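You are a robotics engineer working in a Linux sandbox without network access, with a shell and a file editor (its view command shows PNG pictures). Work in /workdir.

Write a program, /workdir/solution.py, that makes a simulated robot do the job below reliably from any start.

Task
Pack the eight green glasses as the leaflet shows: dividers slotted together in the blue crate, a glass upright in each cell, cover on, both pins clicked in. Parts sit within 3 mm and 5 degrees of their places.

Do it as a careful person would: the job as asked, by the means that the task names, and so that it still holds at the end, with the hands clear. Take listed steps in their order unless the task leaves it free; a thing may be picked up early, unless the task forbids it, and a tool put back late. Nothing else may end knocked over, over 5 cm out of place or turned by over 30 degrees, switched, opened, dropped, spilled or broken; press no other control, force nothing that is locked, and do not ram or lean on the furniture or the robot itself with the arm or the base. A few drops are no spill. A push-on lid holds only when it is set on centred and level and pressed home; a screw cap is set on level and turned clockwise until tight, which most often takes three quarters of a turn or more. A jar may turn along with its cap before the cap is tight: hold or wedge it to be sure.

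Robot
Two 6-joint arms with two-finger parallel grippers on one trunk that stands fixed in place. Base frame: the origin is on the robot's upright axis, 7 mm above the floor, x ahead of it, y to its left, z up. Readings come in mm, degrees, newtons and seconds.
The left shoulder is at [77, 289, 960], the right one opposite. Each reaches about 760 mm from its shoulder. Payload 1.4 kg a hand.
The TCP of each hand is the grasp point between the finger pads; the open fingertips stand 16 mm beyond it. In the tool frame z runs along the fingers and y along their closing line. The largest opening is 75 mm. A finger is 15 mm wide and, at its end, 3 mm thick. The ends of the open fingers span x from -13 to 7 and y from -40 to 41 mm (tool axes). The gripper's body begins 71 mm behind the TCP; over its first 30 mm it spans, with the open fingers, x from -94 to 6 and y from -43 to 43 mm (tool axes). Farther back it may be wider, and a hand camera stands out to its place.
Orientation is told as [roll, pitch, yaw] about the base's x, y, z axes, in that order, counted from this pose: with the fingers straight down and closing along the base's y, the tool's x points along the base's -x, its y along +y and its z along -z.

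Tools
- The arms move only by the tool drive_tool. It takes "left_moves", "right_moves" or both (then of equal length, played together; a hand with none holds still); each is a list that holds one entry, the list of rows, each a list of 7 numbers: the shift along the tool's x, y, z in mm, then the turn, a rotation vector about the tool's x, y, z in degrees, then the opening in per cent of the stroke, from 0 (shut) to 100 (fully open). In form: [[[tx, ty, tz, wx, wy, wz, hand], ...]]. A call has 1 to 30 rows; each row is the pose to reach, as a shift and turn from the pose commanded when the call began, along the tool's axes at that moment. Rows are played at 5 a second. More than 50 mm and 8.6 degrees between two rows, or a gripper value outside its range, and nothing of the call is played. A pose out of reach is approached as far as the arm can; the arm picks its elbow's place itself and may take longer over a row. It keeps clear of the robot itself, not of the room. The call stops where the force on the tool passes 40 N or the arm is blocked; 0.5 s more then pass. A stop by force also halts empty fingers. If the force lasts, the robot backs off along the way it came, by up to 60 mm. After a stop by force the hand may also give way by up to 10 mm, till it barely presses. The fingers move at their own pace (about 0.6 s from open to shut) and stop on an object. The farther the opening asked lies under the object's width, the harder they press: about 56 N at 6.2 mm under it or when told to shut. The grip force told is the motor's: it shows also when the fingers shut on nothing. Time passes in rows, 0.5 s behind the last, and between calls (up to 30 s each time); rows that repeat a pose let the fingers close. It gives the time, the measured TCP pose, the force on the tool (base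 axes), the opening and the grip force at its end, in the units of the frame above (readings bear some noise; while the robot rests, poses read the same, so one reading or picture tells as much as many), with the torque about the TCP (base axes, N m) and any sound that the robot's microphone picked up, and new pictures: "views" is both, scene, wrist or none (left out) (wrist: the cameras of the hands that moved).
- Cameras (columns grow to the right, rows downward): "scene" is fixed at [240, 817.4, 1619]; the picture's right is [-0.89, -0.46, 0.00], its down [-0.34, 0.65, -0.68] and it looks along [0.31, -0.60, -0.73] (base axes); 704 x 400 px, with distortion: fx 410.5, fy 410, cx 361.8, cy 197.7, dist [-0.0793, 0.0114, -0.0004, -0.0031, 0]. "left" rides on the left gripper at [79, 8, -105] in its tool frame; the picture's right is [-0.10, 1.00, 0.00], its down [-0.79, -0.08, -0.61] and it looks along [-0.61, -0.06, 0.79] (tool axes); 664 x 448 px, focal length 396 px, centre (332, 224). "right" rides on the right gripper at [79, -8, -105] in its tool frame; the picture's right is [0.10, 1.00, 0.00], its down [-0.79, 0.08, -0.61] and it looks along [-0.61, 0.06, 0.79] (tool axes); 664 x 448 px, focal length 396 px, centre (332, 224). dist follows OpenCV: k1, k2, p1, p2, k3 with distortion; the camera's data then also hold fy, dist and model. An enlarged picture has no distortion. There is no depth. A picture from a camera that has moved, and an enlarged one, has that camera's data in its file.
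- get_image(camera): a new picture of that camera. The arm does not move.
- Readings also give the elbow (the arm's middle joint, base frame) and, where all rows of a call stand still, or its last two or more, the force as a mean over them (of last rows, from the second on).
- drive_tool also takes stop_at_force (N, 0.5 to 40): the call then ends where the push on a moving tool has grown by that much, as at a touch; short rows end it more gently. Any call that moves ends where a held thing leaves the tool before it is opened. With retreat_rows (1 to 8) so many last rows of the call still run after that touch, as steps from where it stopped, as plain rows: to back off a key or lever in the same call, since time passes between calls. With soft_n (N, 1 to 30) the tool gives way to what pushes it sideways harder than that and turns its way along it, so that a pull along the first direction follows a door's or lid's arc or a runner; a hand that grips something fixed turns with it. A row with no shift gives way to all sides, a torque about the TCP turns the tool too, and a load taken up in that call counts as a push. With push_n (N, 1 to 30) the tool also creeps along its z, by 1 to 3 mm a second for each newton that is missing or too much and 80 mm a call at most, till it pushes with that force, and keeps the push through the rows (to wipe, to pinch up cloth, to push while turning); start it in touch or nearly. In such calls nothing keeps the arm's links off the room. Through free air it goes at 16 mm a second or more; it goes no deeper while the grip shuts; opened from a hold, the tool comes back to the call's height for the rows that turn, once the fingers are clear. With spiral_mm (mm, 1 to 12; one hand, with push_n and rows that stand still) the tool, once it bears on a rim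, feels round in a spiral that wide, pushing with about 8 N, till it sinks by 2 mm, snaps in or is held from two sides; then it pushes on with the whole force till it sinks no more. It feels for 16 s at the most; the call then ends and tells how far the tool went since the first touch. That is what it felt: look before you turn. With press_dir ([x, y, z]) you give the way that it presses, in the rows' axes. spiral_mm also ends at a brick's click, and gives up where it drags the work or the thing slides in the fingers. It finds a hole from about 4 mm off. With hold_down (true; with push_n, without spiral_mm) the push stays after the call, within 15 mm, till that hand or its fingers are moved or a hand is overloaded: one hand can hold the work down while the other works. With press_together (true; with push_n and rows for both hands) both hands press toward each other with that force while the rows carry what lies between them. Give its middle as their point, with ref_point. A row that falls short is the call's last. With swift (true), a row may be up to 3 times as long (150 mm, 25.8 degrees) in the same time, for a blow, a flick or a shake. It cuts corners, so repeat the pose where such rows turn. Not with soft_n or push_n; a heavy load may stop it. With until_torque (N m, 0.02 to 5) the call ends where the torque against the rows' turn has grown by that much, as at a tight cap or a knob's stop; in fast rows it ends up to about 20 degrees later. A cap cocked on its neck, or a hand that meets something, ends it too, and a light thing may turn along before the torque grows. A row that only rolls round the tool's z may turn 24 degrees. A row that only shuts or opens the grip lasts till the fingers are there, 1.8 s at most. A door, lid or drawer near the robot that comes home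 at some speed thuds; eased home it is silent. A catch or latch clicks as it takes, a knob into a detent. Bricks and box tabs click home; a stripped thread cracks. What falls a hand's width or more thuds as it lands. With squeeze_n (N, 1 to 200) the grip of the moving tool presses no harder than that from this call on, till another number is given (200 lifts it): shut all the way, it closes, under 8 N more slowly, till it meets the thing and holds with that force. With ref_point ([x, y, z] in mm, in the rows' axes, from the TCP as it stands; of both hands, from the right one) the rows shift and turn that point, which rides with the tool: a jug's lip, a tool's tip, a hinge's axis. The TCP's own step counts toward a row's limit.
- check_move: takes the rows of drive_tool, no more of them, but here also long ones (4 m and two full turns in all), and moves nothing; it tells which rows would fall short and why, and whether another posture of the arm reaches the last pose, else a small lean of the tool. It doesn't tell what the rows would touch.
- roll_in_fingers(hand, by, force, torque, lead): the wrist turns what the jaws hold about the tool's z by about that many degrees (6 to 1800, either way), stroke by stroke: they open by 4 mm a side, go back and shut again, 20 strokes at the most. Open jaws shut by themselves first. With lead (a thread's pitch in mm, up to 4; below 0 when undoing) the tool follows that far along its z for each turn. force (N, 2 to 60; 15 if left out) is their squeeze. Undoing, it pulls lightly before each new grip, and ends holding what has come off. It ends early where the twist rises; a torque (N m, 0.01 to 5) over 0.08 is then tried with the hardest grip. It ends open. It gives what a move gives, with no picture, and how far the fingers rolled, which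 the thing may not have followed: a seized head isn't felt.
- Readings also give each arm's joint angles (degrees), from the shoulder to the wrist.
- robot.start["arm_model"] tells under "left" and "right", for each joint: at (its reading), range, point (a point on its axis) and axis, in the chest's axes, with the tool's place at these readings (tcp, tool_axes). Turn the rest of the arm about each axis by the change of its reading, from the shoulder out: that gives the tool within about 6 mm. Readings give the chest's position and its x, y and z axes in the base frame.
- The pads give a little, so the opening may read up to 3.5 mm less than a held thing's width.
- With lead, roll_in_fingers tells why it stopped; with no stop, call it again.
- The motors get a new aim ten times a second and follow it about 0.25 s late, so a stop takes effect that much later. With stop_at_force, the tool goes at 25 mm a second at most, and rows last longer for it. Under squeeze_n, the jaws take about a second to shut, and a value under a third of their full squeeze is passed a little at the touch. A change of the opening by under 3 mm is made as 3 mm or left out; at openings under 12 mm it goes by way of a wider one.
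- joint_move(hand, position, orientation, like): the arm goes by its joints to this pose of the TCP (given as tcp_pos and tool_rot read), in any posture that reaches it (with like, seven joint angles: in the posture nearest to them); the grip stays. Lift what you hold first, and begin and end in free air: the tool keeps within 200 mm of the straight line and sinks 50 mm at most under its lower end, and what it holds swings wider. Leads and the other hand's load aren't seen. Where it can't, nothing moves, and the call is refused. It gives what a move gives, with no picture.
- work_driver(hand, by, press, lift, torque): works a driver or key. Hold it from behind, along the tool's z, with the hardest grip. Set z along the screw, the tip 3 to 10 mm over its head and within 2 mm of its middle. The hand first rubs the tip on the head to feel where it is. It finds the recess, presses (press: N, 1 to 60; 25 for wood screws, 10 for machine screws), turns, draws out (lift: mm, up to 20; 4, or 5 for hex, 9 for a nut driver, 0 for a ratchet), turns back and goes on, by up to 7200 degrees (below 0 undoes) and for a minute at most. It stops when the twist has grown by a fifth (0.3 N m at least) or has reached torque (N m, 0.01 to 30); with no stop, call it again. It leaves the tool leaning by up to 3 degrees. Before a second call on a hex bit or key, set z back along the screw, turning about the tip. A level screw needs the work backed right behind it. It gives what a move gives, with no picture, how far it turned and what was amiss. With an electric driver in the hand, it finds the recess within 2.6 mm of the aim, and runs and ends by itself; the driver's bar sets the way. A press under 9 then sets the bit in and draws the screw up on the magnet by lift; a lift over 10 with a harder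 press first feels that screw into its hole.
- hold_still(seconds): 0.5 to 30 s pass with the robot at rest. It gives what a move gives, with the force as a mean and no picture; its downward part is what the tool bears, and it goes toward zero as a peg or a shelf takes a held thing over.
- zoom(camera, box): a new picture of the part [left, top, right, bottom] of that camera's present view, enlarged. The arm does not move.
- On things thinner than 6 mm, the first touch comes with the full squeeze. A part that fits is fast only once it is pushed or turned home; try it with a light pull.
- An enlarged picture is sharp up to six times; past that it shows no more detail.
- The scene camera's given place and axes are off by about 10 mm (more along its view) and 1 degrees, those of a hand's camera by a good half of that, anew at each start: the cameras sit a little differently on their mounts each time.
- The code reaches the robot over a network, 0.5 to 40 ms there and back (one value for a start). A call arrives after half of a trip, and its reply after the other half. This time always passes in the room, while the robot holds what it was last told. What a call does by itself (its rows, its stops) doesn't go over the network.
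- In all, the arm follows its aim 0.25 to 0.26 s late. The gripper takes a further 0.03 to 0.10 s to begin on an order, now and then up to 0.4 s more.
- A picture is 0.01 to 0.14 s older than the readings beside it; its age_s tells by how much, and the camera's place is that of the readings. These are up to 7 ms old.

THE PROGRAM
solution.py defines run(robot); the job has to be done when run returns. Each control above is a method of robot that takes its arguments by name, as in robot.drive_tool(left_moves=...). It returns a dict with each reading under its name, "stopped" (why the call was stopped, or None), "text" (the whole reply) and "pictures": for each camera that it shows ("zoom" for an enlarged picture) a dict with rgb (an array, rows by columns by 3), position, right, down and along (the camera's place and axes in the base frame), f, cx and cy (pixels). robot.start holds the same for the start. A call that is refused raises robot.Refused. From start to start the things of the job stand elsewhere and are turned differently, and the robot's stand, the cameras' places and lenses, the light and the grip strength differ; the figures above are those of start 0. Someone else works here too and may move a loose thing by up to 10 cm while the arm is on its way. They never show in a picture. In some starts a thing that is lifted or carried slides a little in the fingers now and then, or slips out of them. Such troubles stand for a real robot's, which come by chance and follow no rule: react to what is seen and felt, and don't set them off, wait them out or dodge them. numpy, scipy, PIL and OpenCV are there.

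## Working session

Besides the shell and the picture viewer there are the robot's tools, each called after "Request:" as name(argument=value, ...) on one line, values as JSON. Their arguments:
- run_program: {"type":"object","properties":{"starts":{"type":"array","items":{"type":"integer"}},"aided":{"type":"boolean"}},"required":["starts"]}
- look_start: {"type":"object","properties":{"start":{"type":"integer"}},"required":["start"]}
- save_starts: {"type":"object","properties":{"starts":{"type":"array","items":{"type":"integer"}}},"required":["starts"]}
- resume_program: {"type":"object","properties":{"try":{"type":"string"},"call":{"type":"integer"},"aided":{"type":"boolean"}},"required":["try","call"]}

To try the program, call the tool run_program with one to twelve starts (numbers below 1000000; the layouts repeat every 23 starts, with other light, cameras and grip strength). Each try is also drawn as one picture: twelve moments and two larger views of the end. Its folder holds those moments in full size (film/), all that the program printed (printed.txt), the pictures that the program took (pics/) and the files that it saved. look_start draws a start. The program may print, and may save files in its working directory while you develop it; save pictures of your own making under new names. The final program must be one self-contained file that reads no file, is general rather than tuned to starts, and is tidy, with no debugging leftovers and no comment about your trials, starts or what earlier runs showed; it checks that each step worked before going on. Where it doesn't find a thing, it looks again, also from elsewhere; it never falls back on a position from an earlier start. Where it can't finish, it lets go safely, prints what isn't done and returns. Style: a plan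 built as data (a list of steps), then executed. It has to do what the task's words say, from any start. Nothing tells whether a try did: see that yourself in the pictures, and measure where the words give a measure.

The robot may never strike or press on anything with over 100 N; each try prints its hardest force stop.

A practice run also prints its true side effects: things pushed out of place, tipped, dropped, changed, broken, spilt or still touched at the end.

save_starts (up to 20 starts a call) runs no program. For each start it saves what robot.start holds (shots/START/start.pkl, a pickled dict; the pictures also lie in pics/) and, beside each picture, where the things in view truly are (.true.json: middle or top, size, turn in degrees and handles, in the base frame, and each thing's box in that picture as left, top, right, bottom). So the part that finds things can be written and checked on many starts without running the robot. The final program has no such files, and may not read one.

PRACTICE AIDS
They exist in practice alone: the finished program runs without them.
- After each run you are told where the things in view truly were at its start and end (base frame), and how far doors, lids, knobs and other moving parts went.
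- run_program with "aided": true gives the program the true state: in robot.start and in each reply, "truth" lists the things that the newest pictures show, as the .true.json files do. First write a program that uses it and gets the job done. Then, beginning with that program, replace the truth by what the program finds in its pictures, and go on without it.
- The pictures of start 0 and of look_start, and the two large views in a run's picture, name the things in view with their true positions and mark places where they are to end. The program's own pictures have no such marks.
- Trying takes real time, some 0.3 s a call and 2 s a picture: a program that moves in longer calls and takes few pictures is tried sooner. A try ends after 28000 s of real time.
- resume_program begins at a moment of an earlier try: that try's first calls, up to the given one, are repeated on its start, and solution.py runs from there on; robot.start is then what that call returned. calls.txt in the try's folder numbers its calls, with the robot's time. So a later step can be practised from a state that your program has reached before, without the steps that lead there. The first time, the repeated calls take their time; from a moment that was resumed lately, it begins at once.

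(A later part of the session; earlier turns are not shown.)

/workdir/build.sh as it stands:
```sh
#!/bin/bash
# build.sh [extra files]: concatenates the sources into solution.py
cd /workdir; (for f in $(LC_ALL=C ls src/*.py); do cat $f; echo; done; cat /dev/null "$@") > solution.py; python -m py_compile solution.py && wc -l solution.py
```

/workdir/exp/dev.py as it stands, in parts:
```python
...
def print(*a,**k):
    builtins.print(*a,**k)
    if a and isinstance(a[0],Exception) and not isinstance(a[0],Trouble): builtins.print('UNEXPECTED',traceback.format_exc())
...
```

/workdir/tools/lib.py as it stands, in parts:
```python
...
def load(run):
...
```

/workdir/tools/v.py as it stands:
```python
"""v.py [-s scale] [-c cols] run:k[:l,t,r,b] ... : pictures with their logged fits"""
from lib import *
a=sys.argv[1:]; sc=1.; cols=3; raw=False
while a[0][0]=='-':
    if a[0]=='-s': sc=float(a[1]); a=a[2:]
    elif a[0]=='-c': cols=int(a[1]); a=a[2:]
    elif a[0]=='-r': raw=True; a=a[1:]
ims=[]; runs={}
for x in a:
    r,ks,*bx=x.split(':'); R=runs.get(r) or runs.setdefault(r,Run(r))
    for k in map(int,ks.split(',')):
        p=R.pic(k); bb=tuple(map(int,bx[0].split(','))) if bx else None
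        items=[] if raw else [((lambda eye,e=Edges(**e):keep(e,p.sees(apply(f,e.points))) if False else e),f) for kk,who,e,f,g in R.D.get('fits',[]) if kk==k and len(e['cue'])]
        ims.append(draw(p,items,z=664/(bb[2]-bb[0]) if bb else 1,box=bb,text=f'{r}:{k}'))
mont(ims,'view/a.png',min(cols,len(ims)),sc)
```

```bash
cd /workdir && cat > exp/e152.py <<'E'

def experiment(robot):
    D=pickle.load(open('/workdir/runs/078_start162/dev.pkl','rb'))
    last=[None]
    def show(tag):
        T=robot.get_image(camera='scene')['truth']
        s=str([(t['name'][0],)+tuple(int(x) for x in t['centre'])+(t['tilt'],) for t in T if any(s in t['name'] for s in('dessert','blue gl','cover','divider')) and 'board' not in t['name']]).replace("'",'').replace(',','')
        print(tag,s if s!=last[0] else 'same'); last[0]=s
    for k in range(8): robot.hold_still(seconds=5); show(k)
    for i in range(651,654):
        name,kw,_=D['calls'][i]
        r=getattr(robot,name)(**kw); show((i+1,r['right_tcp_pos']))
E
./build.sh exp/dev.py exp/e152.py; python3 tools/v.py 162:196,197,198
```

```text
2534 solution.py
```

Request:
resume_program(try="078_start162", call=651, aided=true)

```text
start 162: the program ran to its end; ended at 913 s after 22 calls; force stops 0; side effects: dessert board is still touched; glass crate is still touched; picture: runs/079_start162/film.png
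truly, at the start (base frame, mm): blue glass crate middle [477.0, -85.0, 755.0], turned 0.0 degrees; long divider middle [543.0, 263.0, 760.0], turned -7.0 degrees; short divider middle [622.0, 296.0, 760.0], turned -7.0 degrees; short divider middle [473.0, 313.0, 760.0], turned -7.0 degrees; short divider middle [553.0, 346.0, 760.0], turned -7.0 degrees; green dessert glass middle [560.0, -362.0, 773.0], turned -97.0 degrees; green dessert glass middle [584.0, -269.0, 765.0], turned 145.0 degrees; green dessert glass middle [536.0, -539.0, 773.0], turned 131.0 degrees; green dessert glass middle [461.0, -257.0, 765.0], turned 115.0 degrees; green dessert glass middle [482.0, -379.0, 773.0], turned -119.0 degrees; green dessert glass middle [451.0, -517.0, 773.0], turned -2.0 degrees; green dessert glass middle [401.0, -343.0, 773.0], turned -97.0 degrees; green dessert glass middle [392.0, -423.0, 773.0], turned -97.0 degrees; clear crate cover middle [517.0, 118.0, 772.0], turned 5.0 degrees; red locking pin middle [316.0, -344.0, 743.0], turned 169.0 degrees; glass board middle [457.0, -430.0, 744.0], turned -97.0 degrees
truly, at the end (base frame, mm): blue glass crate middle [418.0, -140.0, 755.0], turned 48.0 degrees; long divider middle [418.0, -141.0, 756.0], turned 49.0 degrees; short divider middle [376.0, -189.0, 756.0], turned -42.0 degrees; short divider middle [418.0, -140.0, 756.0], turned -42.0 degrees; short divider middle [460.0, -93.0, 756.0], turned -42.0 degrees; green dessert glass middle [459.0, -48.0, 769.0], turned -88.0 degrees; green dessert glass middle [461.0, -137.0, 769.0], turned 139.0 degrees; green dessert glass middle [503.0, -89.0, 769.0], turned 156.0 degrees; green dessert glass middle [331.0, -193.0, 769.0], turned 113.0 degrees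; green dessert glass middle [377.0, -232.0, 769.0], turned -99.0 degrees; green dessert glass middle [416.0, -96.0, 769.0], turned 20.0 degrees; green dessert glass middle [419.0, -184.0, 769.0], turned -93.0 degrees; green dessert glass middle [374.0, -145.0, 769.0], turned 17.0 degrees; clear crate cover middle [418.0, -140.0, 800.0], turned 48.0 degrees; red locking pin middle [316.0, -344.0, 743.0], turned 169.0 degrees; red locking pin middle [276.0, -366.0, 741.0], turned 137.0 degrees
```

```bash
cd /workdir && cut -c1-400 runs/079_start162/out.txt
```

```text
0 [(b 418 -140 755 0) (l 418 -141 756 0) (s 376 -189 756 0) (s 418 -140 756 0) (s 460 -93 756 0) (g 459 -48 769 0) (g 461 -137 769 0) (g 503 -89 769 0) (g 331 -193 769 0) (g 377 -232 769 0) (g 416 -96 769 0) (g 419 -184 769 0) (g 374 -145 769 0) (c 418 -140 800 0)]
1 same
2 same
3 same
4 same
5 same
6 same
7 same
(652, [326.0, -342.4, 795.3]) same
(653, [324.5, -342.8, 779.7]) same
(654, [324.5, -344.8, 754.2]) same
[22 913s p-1] cpu 0
```

View /workdir/view/a.png

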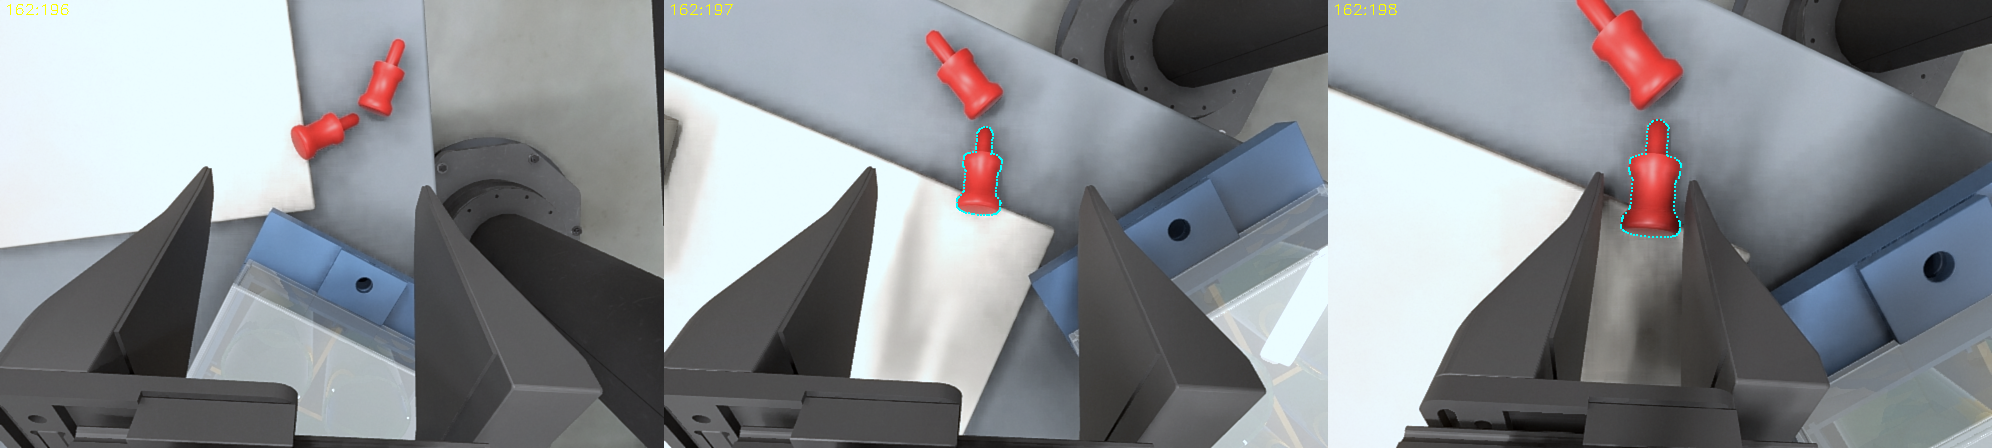

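```bash
cd /workdir && ls && wc -l src/*.py && cat src/f_bench.py src/g_choose.py
```

```text
__pycache__
build.sh
exp
pics
runs
shots
solution.py
src
start0
tools
view
    14 src/_head.py
   130 src/a_kin.py
   296 src/b_shapes.py
   168 src/b_things.py
   177 src/c_vision.py
   242 src/d_arm.py
   235 src/e_find.py
   262 src/f_bench.py
   198 src/g_choose.py
   244 src/h_scene.py
   387 src/i_hands.py
    42 src/j_run.py
  2395 total

# ---------------------------------------------------------------- the bench and the ways over it

Block = namedtuple('Block', 'frame half round skin', defaults=(0.0,))


def block(frame, low, high, is_round=False):
    low, high = np.array(low, float), np.array(high, float)
    return Block(frame @ pose((low + high) / 2), (high - low) / 2, is_round)


def blocks_of(kind, frame):
    return [block(frame, low, high, kind.round) for low, high in kind.bulk]


ROBOT = [block(np.eye(4), (-100, -435, 800), (146, 435, 895))._replace(skin=26.0),
         *(block(pose(foot), *box(60, 60, -65, 100), True) for foot in ARM_FOOT.values())]


def gaps(blocks, balls):
    """For each group of balls (x, y, z, radius), its distance from the nearest block."""
    points = np.ascontiguousarray(balls[..., :3].reshape(-1, 3).T)
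    least = np.full(points.shape[1], 200.0)
    frames = np.reshape([part.frame for part in blocks], (-1, 4, 4))
    halves = np.reshape([part.half for part in blocks], (-1, 3))
    apart = np.maximum(points.min(1) - frames[:, :3, 3], frames[:, :3, 3] - points.max(1))
    near = (apart < np.einsum('nij,nj->ni', abs(frames[:, :3, :3]), halves) + 80).all(1)
    for frame, half, is_round, skin in itertools.compress(blocks, near):
        beyond = abs(frame[:3, :3].T @ (points - frame[:3, 3:]))
        if is_round:
            beyond[0], beyond[1] = np.sqrt(beyond[0] ** 2 + beyond[1] ** 2), 0
        beyond -= half[:, None]
        least = np.minimum(least, np.sqrt((np.maximum(beyond, 0) ** 2).sum(0)) + np.minimum(beyond.max(0), 0) - skin)
    return (least.reshape(balls.shape[:-1]) - balls[..., 3]).min(-1)


def balls_at(frames, balls):
    """The balls as they lie at each of many frames."""
    points = balls[..., :3] @ frames[:, :3, :3].transpose(0, 2, 1) + frames[:, None, :3, 3]
    return np.concatenate([points, np.broadcast_to(balls[..., 3:], points.shape[:2] + (1,))], -1)


def as_balls(points, radius=0.0):
    return np.c_[points, np.full(len(points), radius)]


def wrist_balls(hand, tools):
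    palm = tools[:, :3, 3] - TOOL_SIDE * tools[:, :3, 0] - TOOL_LENGTH * tools[:, :3, 2]
    return as_balls(palm - 62 * unit(np.cross(np.cross(UP, palm - ARM_FOOT[hand]), tools[:, :3, 2])), 38)[:, None]


class Bench:
    """What is known of the table and the things on it."""

    def __init__(self):
        self.table = ARM_FOOT['left'][2] - 220.0  # only to aim the first looks; then it is measured
        self.things = []
        self.clutter, self.back = [], np.eye(4)
        self.fallen = {}  # for each kind, from where the last thing fell
        self.stood, self.spots = [], []  # on the boards: where glasses stood, and where things can be set down
        self.bare = np.zeros(COARSE.xy.shape[:2])  # how far the table is bare around each cell
        self.unseen(480.0)

    def unseen(self, middle):
        """Until the things are found, the hands keep well over the table and away from its back."""
        self.clutter = [block(shift(z=self.table), (150, -900, 0), (1000, 900, 95))]
        self.back = shift(middle + 170, 0, self.table)

    def of(self, *kinds):
        return [thing for thing in self.things if thing.kind in kinds]

    def missing(self, kind):
        return kind.count - len(self.of(kind))

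    def loose(self, kind):
        return [thing for thing in self.of(kind) if thing.seat is None]

    @property
    def crate(self):
        return self.of(CRATE)[0]

    @property
    def packed(self):
        return [thing for thing in self.things if thing.seat is not None]

    def vacant(self, kind):
        return [seat for seat in SEATS[kind] if not any(thing.is_in(seat) for thing in self.of(kind))]

    def strays(self, kind):
        """The things of this kind that are in or on the crate, but not properly in a seat."""
        return [thing for thing in self.of(kind) if not any(thing.is_in(seat) for seat in SEATS[kind])
                and (abs(apply(inverse(self.crate.frame), thing.middle)[:2]) < [CRATE_LENGTH, CRATE_WIDTH]).all()]

    def crate_shape(self):
        """What shows of the crate as it is packed by now."""
        if not self.packed:
            return EMPTY_CRATE
        covers = [placed(COVER.shape, thing.seat) for thing in self.packed if thing.kind is COVER]
        dividers = [placed(thing.kind.seated, thing.seat) for thing in self.packed if thing.kind in (LONG, SHORT)]
        return together([CRATE_FLANGES, *covers] if covers else [CRATE_RIM, *dividers])

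    def set_crate(self, frame):
        self.crate.frame = facing(frame, self.crate.frame)
        for thing in self.packed:
            thing.frame = self.crate.frame @ thing.seat

    def vacate(self, thing):
        """Notes where a board is flat, as a thing is lifted off it."""
        height = thing.frame[2, 3] - self.table - BOARD
        if tilt(thing.frame) < 3 and abs(height) < 3.5:
            frame = shift(z=-height) @ levelled(thing.frame)
            if thing.kind is COVER:
                self.spots += list(apply(frame, lattice(*box(100, 25, 0, 0), 50)))
            if thing.kind is GLASS:
                self.spots += [(frame[:3, 3] + a + b) / 3 for a, b in itertools.combinations(self.stood, 2)]
                self.stood.append(frame[:3, 3])

    def lose(self, thing, frame):
        """Notes that a thing has fallen from this frame."""
        if thing.kind is CRATE:
            self.set_crate(shift(z=self.table - frame[2, 3]) @ levelled(frame))
        else:
            self.things.remove(thing)
        self.fallen[thing.kind] = apply(frame, thing.kind.middle)

    @property
    def scenery(self):
        """What stands at the back is not known, so the hands keep out of there, but for a bay where a thing has rolled."""
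        places = apply(inverse(self.back), np.reshape([thing.middle for thing in self.things], (-1, 3)))
        bay = places[places[:, 0] > -60] + [60, 0, 0]
        parts = [(bay[:, 0].max(), -1200, 1200), (0, -1200, bay[:, 1].min() - 160),
                 (0, bay[:, 1].max() + 160, 1200)] if len(bay) else [(0, -1200, 1200)]
        return self.clutter + [block(self.back, (front, right, 0), (900, left, 330)) for front, right, left in parts]

    @property
    def fixed(self):
        return [*ROBOT, block(shift(z=self.table), (100, -1000, -40), (1200, 1000, 0))] + self.scenery

    def headroom(self, balls):
        """How far each group of balls stays from what is fixed; where the table is not bare, a board may lie on it."""
        ground = self.table + BOARD * (COARSE.at(self.bare, balls) < 10)
        return np.minimum(gaps(self.fixed, balls), (balls[..., 2] - balls[..., 3] - ground).min(-1)) - 1

    def blocks(self, skip=()):
        if any(thing and thing.kind is CRATE for thing in skip):
            skip = [*skip, *self.packed]
        return [part for thing in self.things if thing not in skip for part in blocks_of(thing.kind, thing.frame)]

    def clearance(self, arm, tools):
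        """How far hand, wrist and load stay from everything else at each of these poses."""
        balls = gripper_balls(max(arm.width, arm.opening))
        if arm.held:
            balls = np.r_[balls, as_balls(apply(arm.hold, arm.held.kind.hull))]
        return gaps(self.fixed + self.blocks([arm.held]),
                    np.concatenate([balls_at(tools, balls), wrist_balls(arm.hand, tools)], 1))

    def travel(self, arm, goal):
        """Takes the hand to a true pose, in an arc over whatever is in the way."""
        start, end = backward(arm.hand, arm.aim)[0], arm.joints_for(goal)
        time = np.linspace(0, 1, 41)[:, None]
        options = []
        for arc in (0, 4, 9, 15, 23):
            share = np.clip((time - 0.1) / 0.8, 0, 1) if arc else time
            rise = np.sin(np.pi / 2 * np.clip(3 * np.minimum(time, 1 - time), 0, 1))
            way = start + (end - start) * share ** 2 * (3 - 2 * share) + arc * rise * [0, -1, 0, 1, 0, 0]
            way = np.clip(way, np.minimum(JOINT_LOW, np.minimum(start, end)), np.maximum(JOINT_HIGH, np.maximum(start, end)))
            tools = np.array([arm.tool_at(joints) for joints in way])
            free = self.clearance(arm, tools)
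            gone = np.r_[0, np.cumsum(np.linalg.norm(np.diff(tools[:, :3, 3], axis=0), axis=1))]
            wanted = np.minimum(22, np.minimum(free[0] + 0.3 * gone, free[-1] + 0.3 * (gone[-1] - gone)) - 3)
            options.append(((wanted - free).max(), arc, way, tools))
            if options[-1][0] <= 0:
                break
        _, _, way, tools = min(options, key=lambda option: option[0] + 0.1 * option[1])
        steps = np.array([difference(a, b) for a, b in zip(tools, tools[1:])])
        rows = np.maximum(np.linalg.norm(steps[:, :3], axis=1) / (30 if arm.held else 42),
                          np.linalg.norm(steps[:, 3:], axis=1) / 8)
        rows = np.r_[0, np.cumsum(rows + 1e-6)]
        arm.follow([[np.interp(share * rows[-1], rows, joint) for joint in way.T] for share in eased(rows[-1])]
                   + [end])

    def views(self, arm, points, distances, direction=UP, leans=(0, 12, 24, 36), pixel=(0, -95)):
        """Free tool poses that look at the points: the poses, their joints, the share seen and the lean."""
        target = np.mean(points, 0)
        sight = unit([*pixel, 396.0])
        aiming = pose(axes=Rotation.align_vectors([-UP], [sight])[0].as_matrix()) @ inverse(arm.mount)
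        base = pose(target, Rotation.align_vectors([unit(direction)], [UP])[0].as_matrix())
        rolls = np.array([spin(z=roll) for roll in range(0, 360, 15)])
        seats = [(lean, base @ spin(z=around) @ spin(y=lean) @ shift(z=distance)) for distance in distances
                 for lean in leans for around in range(0, 360, 45 if lean else 360)]
        tools = np.concatenate([seat @ rolls @ aiming for _, seat in seats])
        lean = np.repeat([lean for lean, _ in seats], len(rolls))
        joints, room = arm.reach(tools)
        good = np.flatnonzero((room > 4) & (abs(joints[:, 0]) < 95) & (joints[:, 1] > -25) & (joints[:, 2] < 140))
        if len(good):
            good = good[self.clearance(arm, tools[good]) > 22]
        return tools[good], joints[good], self.shares(arm, tools[good], points), lean[good]

    @staticmethod
    def shares(arm, tools, points):
        """How many of the points the hand's camera sees from each of these poses."""
        blank = Picture({'rgb': np.zeros((448, 664, 3), np.uint8), 'f': 396.0, 'cx': 332, 'cy': 224}, arm.mount, 1)
        load = [apply(arm.hold, arm.held.kind.opaque)] if arm.held else []
        blank.hide(gripper_hulls(arm.width if arm.held else arm.opening) + load, 12)
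        blank.clear[:14] = 0
        return blank.sees((points - tools[:, None, :3, 3]) @ tools[:, :3, :3]).mean(-1)

    def look(self, arm, points, distances, direction=UP, **options):
        """A picture of the points from the handiest place that shows them well."""
        tools, joints, share, lean = self.views(arm, points, distances, direction, **options)
        if not len(tools):
            raise Trouble(f'the {arm.hand} hand finds no place to look from')
        self.travel(arm, tools[np.argmin(0.3 * lean - 60 * share + 0.08 * abs(joints - arm.joints).max(1))])
        return arm.picture()

    def peek(self, arm, tool, points, aside=0):
        """A picture of the points from near this pose, or so far to its side, with the hand turned as it is there."""
        shifts = np.array([(x, y, z) for x in range(-160, 161, 32) for y in range(-160, 161, 32) for z in (0, 40)])
        tools = np.array([pose(offset) for offset in shifts]) @ tool
        merit = 600 * np.minimum(self.shares(arm, tools, points), 0.7) - np.linalg.norm(shifts, axis=1)
        merit += 2 * np.minimum(abs(shifts @ tool[:3, 1]), aside)
        merit -= 1000 * (arm.reach(tools)[1] < 0.5) + 20 * np.maximum(12 - self.clearance(arm, tools), 0)
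        self.travel(arm, tools[merit.argmax()])
        return arm.picture()

    def map_table(self, albums):
        """Finds from each hand's pictures where the table is bare, and where a cloth lies on it."""
        def beside(thing):
            return (abs(apply(inverse(levelled(thing.frame)), COARSE.level(0))[..., :2]) - thing.kind.hull.max(0)[:2]).max(-1)

        around = beside(self.crate)
        bare, cloth = np.zeros((2,) + around.shape)
        for pictures in albums:
            flats = []
            for picture in pictures:
                teal, seen = COARSE.flatten(picture, mask(picture, 'teal'), self.table + 30)
                cloth += teal - 0.5 * seen
                red, green, blue = cv2.split(cv2.log(cv2.GaussianBlur(as_float(picture), (0, 0), 1.5) + 10))
                crate, seen = COARSE.flatten(picture, mask(picture, 'blue'), self.table)
                tints = [COARSE.flatten(picture, image, self.table)[0] for image in (blue - red, blue - green, -green)]
                flats.append((np.stack(tints, -1), (seen > 0.99) & (crate < 0.01)))
            usual = np.median(np.concatenate([flat[seen & (around > 4) & (around < 40)] for flat, seen in flats]), 0)
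            for flat, seen in flats:
                bare += seen * ((abs(flat - usual - [0.05, 0.03, 0.1]) < [0.1, 0.065, 0.4]).all(-1) - 0.45)
        bare = ndimage.binary_closing(ndimage.binary_opening(bare > 0) | (around < 4), iterations=2)
        for thing in self.of(COVER, LONG, SHORT):  # their board is nearly of the table's colour
            bare &= beside(thing) > (18 if thing.kind is COVER else 60)
        labels, _ = ndimage.label(bare)
        self.bare = ndimage.distance_transform_edt(labels == labels.flat[around.argmin()]) * COARSE.cell
        cloth = ndimage.binary_opening(ndimage.binary_closing(cloth > 0, iterations=3), iterations=4)
        self.clutter, self.back = [], self.behind_things()
        for heap, height in ((cloth, 60), (ndimage.binary_erosion(cloth, iterations=6), 125)):
            for row in range(0, len(heap), 7):
                for part in ndimage.find_objects(np.uint8(heap[row:row + 7])):
                    cells = COARSE.xy[row:row + 7][part]
                    self.clutter.append(block(shift(z=self.table), (*cells[0, 0] - 2, 0), (*cells[-1, -1] + 2, height)))

    def behind_things(self):
        yaw = np.median([wrap(heading(thing.frame), 180) for thing in self.of(LONG, SHORT, COVER)] or [0])
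        frame = shift(z=self.table) @ spin(z=yaw)
        depth = max(apply(inverse(frame), thing.hull)[:, 0].max() for thing in self.of(CRATE, COVER, LONG, GLASS))
        return frame @ shift(depth + 65)

# ---------------------------------------------------------------- choosing hands and grips
# Each way to hold a thing somewhere has a cost, in an array by arm, twin and grip.

NEVER, STOPOVER, CRATE_MOVE = 100.0, 5.0, 8.0
Move = namedtuple('Move', 'cost arm twin grip goal_twin')
WAYS = [spin(z=way) for way in range(0, 360, 30)]
RESTS = {  # how a thing can be set down for a while, each with its cost; a glass set down at a slant rights itself
    GLASS: [(0, np.eye(4))] + [(2, shift(z=5.6) @ way @ spin(y=15)) for way in WAYS]
    + [(9, shift(z=23.2) @ way @ spin(y=88) @ shift(z=-33)) for way in WAYS[::2]],
    PIN: [(0, shift(z=10.1) @ way @ spin(y=87) @ shift(z=-29)) for way in WAYS],
}


def crowding(gap):
    return np.where(gap > 0.3, 6 * np.exp(-np.maximum(gap, 0) / 2.5), NEVER)


class Chooser:
    def __init__(self, bench, arms):
        self.bench, self.arms = bench, arms

    def strains(self, kind, frame, wary=0):
        """The costs of reach, of lean and of coming near what stays where it is; `wary` is that of bare reach."""
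        tools = frame @ kind.holds
        costs = np.full((len(self.arms),) + tools.shape[:2], NEVER)
        rolls = (tilt(frame) > 45) & (abs(kind.grips[:, 2, 1]) < 0.5)
        askew = np.where(rolls, 0.12 if kind is PIN else 0.3, 0.45) if kind.round else 0.8
        upright = np.argwhere((tools[..., 2, 2] < -0.35) & (abs(tools[..., 2, 1]) < askew))
        tools = tools[tuple(upright.T)]
        for cost, arm in zip(costs, self.arms):
            joints, room = arm.reach(np.array([tools, shift(z=kind.lift) @ tools]))
            room = np.minimum(room, 160 - joints[..., 2]).min(0)
            good = room > 1
            if good.any():
                cost[tuple(upright[good].T)] = (
                    5 / (room[good] + 2) + wary * (room[good] < 3) + 4 * (1 + tools[good, 2, 2]) + 8 * tools[good, 2, 1] ** 2
                    + 0.3 * (joints[0, good, 5] / 120) ** 2 + 0.5 * (joints[0, good, 4] / 45) ** 2
                    + crowding(self.bench.headroom(balls_at(tools[good], HAND_BODY))))
        return costs + kind.qualms

    @staticmethod
    def crowded(kind, frame, blocks, asked=True):
        """The costs of the open hand coming near these blocks, by twin and grip."""
        costs = np.zeros(kind.holds.shape[:2])
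        asked = np.nonzero(np.broadcast_to(asked, costs.shape))
        if len(asked[0]):
            hands = balls_at(frame @ kind.holds[asked], gripper_balls(kind.widths[asked[1]] + SPARE))
            costs[asked] = crowding(gaps(blocks, hands))
        return costs

    def costs(self, kind, frame, blocks):
        costs = self.strains(kind, frame)
        for cost, arm, free in zip(costs, self.arms, costs < NEVER):
            if free.any():
                cost[free] += crowding(gaps(blocks, wrist_balls(arm.hand, frame @ kind.holds[free])) - 10)
        return costs + self.crowded(kind, frame, blocks, costs.min(0) < NEVER)

    def taking(self, thing, gone=()):
        """The costs of taking a thing from where it rests, when these others have gone."""
        return self.costs(thing.kind, thing.frame, self.bench.blocks([thing, *gone])) + thing.qualms

    def leaving(self, thing, goal):
        return self.costs(thing.kind, goal, self.bench.blocks([thing]))

    def seating(self, kind, frame, blocks, wary=0):
        """Roughly the costs of leaving a thing here: only a divider is held so low that these blocks are in the way."""
        costs = self.strains(kind, frame, wary)
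        return costs + self.crowded(kind, frame, blocks, (costs.min(0) < NEVER) & (kind in (LONG, SHORT)))

    def move(self, taking, leaving):
        both = taking.min(1) + leaving.min(1)
        arm, grip = np.unravel_index(both.argmin(), both.shape)
        return Move(both.min(), arm, taking[arm, :, grip].argmin(), grip, leaving[arm, :, grip].argmin())

    def push(self, pin):
        """The arm that best presses on a pin's head, and its tool's pose there in the pin's frame."""
        costs = self.costs(PIN_HEAD, pin.frame, self.bench.blocks([pin]))
        arm, twin, grip = np.unravel_index(costs.argmin(), costs.shape)
        if costs.min() >= NEVER:
            raise Trouble('no hand can press on the pin')
        return arm, PIN_HEAD.holds[twin, grip]

    @staticmethod
    def pairing(things, takings, leavings):
        """Which thing best goes to which seat: rows of cost, thing and seat."""
        kind, leavings, costs = things[0].kind, np.min(leavings, 2), []
        for thing, taking in zip(things, np.min(takings, 2)):
            possible = (kind is not PIN and tilt(thing.frame) < 45) | (kind.grips[:, 2, 2] > -0.66)  # after a stopover
            indirect = taking.min() + leavings[..., possible].min((1, 2)) + (STOPOVER if kind.round else NEVER)
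            costs.append(np.minimum((taking + leavings).min((1, 2)), indirect))
        rows, seats = linear_sum_assignment(np.power(costs, 1.5))
        return [(costs[row][seat], row, seat) for row, seat in zip(rows, seats)]

    def next_of(self, kind):
        """The thing of this kind to be packed next, and its seat."""
        bench = self.bench
        strays = sorted(bench.strays(kind), key=lambda thing: -thing.middle[2])
        seats = [seat for seat in bench.vacant(kind)
                 if not any(other.contains(apply(bench.crate.frame @ seat, kind.middle)) for other in strays[1:])]
        leavings = [self.seating(kind, bench.crate.frame @ seat, bench.blocks(bench.of(kind))) for seat in seats]
        if not (strays or bench.loose(kind)):
            raise Trouble(f'no {kind.name} is to be seen')
        for things in (strays[:1] or bench.loose(kind), bench.of(kind)):  # if need be, a packed one moves over
            takings = [self.strains(kind, thing.frame) for thing in things]
            cost, which, where = min((cost + self.taking(things[which]).min(), which, where)
                                     for cost, which, where in sorted(self.pairing(things, takings, leavings))[:4])
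            if cost < NEVER or kind is not SHORT:
                break
        return things[which], seats[where]

    def likely_hand(self, thing, goal):
        move = self.move(3 * self.strains(thing.kind, thing.frame), self.strains(thing.kind, goal))
        return HANDS[move.arm] if move.cost < 3 * NEVER else nearest_hand(thing.middle)

    def stopovers(self, thing):
        """Frames at which a glass or pin can be set down, on the bare table or on a board."""
        bench = self.bench
        spots = np.reshape([*bench.spots, *COARSE.level(bench.table)[bench.bare > 30]], (-1, 3))
        room = np.r_[np.full(len(bench.spots), 45), bench.bare[bench.bare > 30]]
        if len(spots):
            room = np.minimum(room, gaps(bench.blocks([thing]) + bench.scenery, as_balls(spots + UP * 10)[:, None]) - 10)
        while (room > 30).any():
            spot, narrow = spots[room.argmax()], 60 / (room.max() - 15)
            yield from ((narrow + qualm, pose(spot) @ rest) for qualm, rest in RESTS[thing.kind])
            room[np.linalg.norm(spots - spot, axis=1) < 40] = 0

    def route(self, thing, goal):
        """The next move of a thing, and the frame it leads to: the goal or a stopover."""
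        taking, leaving = self.taking(thing), self.leaving(thing, goal)
        direct = self.move(taking, leaving)
        routes = [(direct.cost, direct, goal)]
        if thing.kind.round and direct.cost > taking.min() + leaving.min() + STOPOVER:
            def via(costs):
                turning = (costs.min((1, 2)) + leaving.min((1, 2))).min() + 3 * STOPOVER  # with one more stopover
                return self.move(taking, costs).cost + min(self.move(costs, leaving).cost, turning) + 1

            frames = sorted(self.stopovers(thing), key=lambda pair: pair[0] + via(self.strains(thing.kind, pair[1])))
            for narrow, frame in frames[:80]:
                costs = self.leaving(thing, frame)
                routes.append((narrow + via(costs), self.move(taking, costs), frame))
        cost, move, frame = min(routes, key=lambda route: route[0])
        if cost >= NEVER:
            raise Trouble(f'no hand can take the {thing.kind.name} to its place')
        return move, frame

    def crate_places(self):
        """Frames near the crate at which it has room on the bare table, in mixed order, each with its margin."""
        bench = self.bench
        spots = COARSE.level(bench.table)[::4, ::4][bench.bare[::4, ::4] > CRATE_WIDTH + 5]
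        spots = spots[np.linalg.norm(spots - bench.crate.frame[:3, 3], axis=1) < 260]
        foot, blocks = lattice(*box(CRATE_BODY, CRATE_WIDTH, 0, 0), 20), bench.blocks([bench.crate]) + bench.scenery
        for k in np.random.default_rng(0).permutation(60 * len(spots)):
            frame = pose(spots[k // 60]) @ spin(z=6 * k % 360)
            margin = COARSE.at(bench.bare, apply(frame, foot)).min() - 7
            if margin > 0:
                margin = min(margin, gaps(blocks, as_balls(apply(frame, CRATE.hull))[None])[0] - 14)
            if margin > 0:
                yield frame, margin

    def crate_move(self):
        """A move that brings the crate to where the rest of the packing is much easier, or None."""
        bench, crate = self.bench, self.bench.crate
        work, inside, gone = [], blocks_of(CRATE, np.eye(4)), [crate]
        for kind, seats in SEATS.items():
            gone += bench.of(kind)
            takings = [self.taking(thing, gone) for thing in bench.loose(kind)]
            if takings:
                places = [(seat, self.crowded(kind, seat, inside)) for seat in bench.vacant(kind)]
                work.append((kind, takings, places, bench.blocks(gone)))
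            inside += [part for seat in seats for part in blocks_of(kind, seat)]

        def effort(frame, limit):
            """The next divider has to go in here; for the rest the crate can be moved again, till it holds glasses."""
            dividers, rest, total = [], 0.0, 0.0
            for kind, takings, places, outside in sorted(work, key=lambda part: part[0] is GLASS):
                leavings = [self.seating(kind, frame @ seat, outside, 9) + crowded for seat, crowded in places]
                pairs = self.pairing(bench.loose(kind), takings, leavings)
                costs = sorted(cost - takings[thing].min() for cost, thing, _ in pairs)
                dividers, rest = (dividers + costs, rest) if kind in (LONG, SHORT) else (dividers, rest + sum(costs))
                total = dividers[0] + np.minimum(dividers[1:], 50).sum() + min(rest, 48) if dividers else rest
                if total > limit:
                    break
            return total

        least, best = effort(crate.frame, np.inf) - CRATE_MOVE, None
        if least < 24:
            return None
        taking = self.taking(crate)
        for frame, margin in itertools.islice(self.crate_places(), 700):
            if (taking + self.strains(CRATE, frame)).min() < NEVER:
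                cost = np.linalg.norm(frame[:3, 3] - crate.frame[:3, 3]) / 60 + 12 / (margin + 3)
                cost += effort(frame, least - cost)
                costs = cost + taking + (self.leaving(crate, frame) if cost < least else 0)
                if costs.min() < least:
                    arm, twin, grip = np.unravel_index(costs.argmin(), costs.shape)
                    least, best = costs.min(), (Move(costs.min(), arm, twin, grip, twin), frame)
        return best
```

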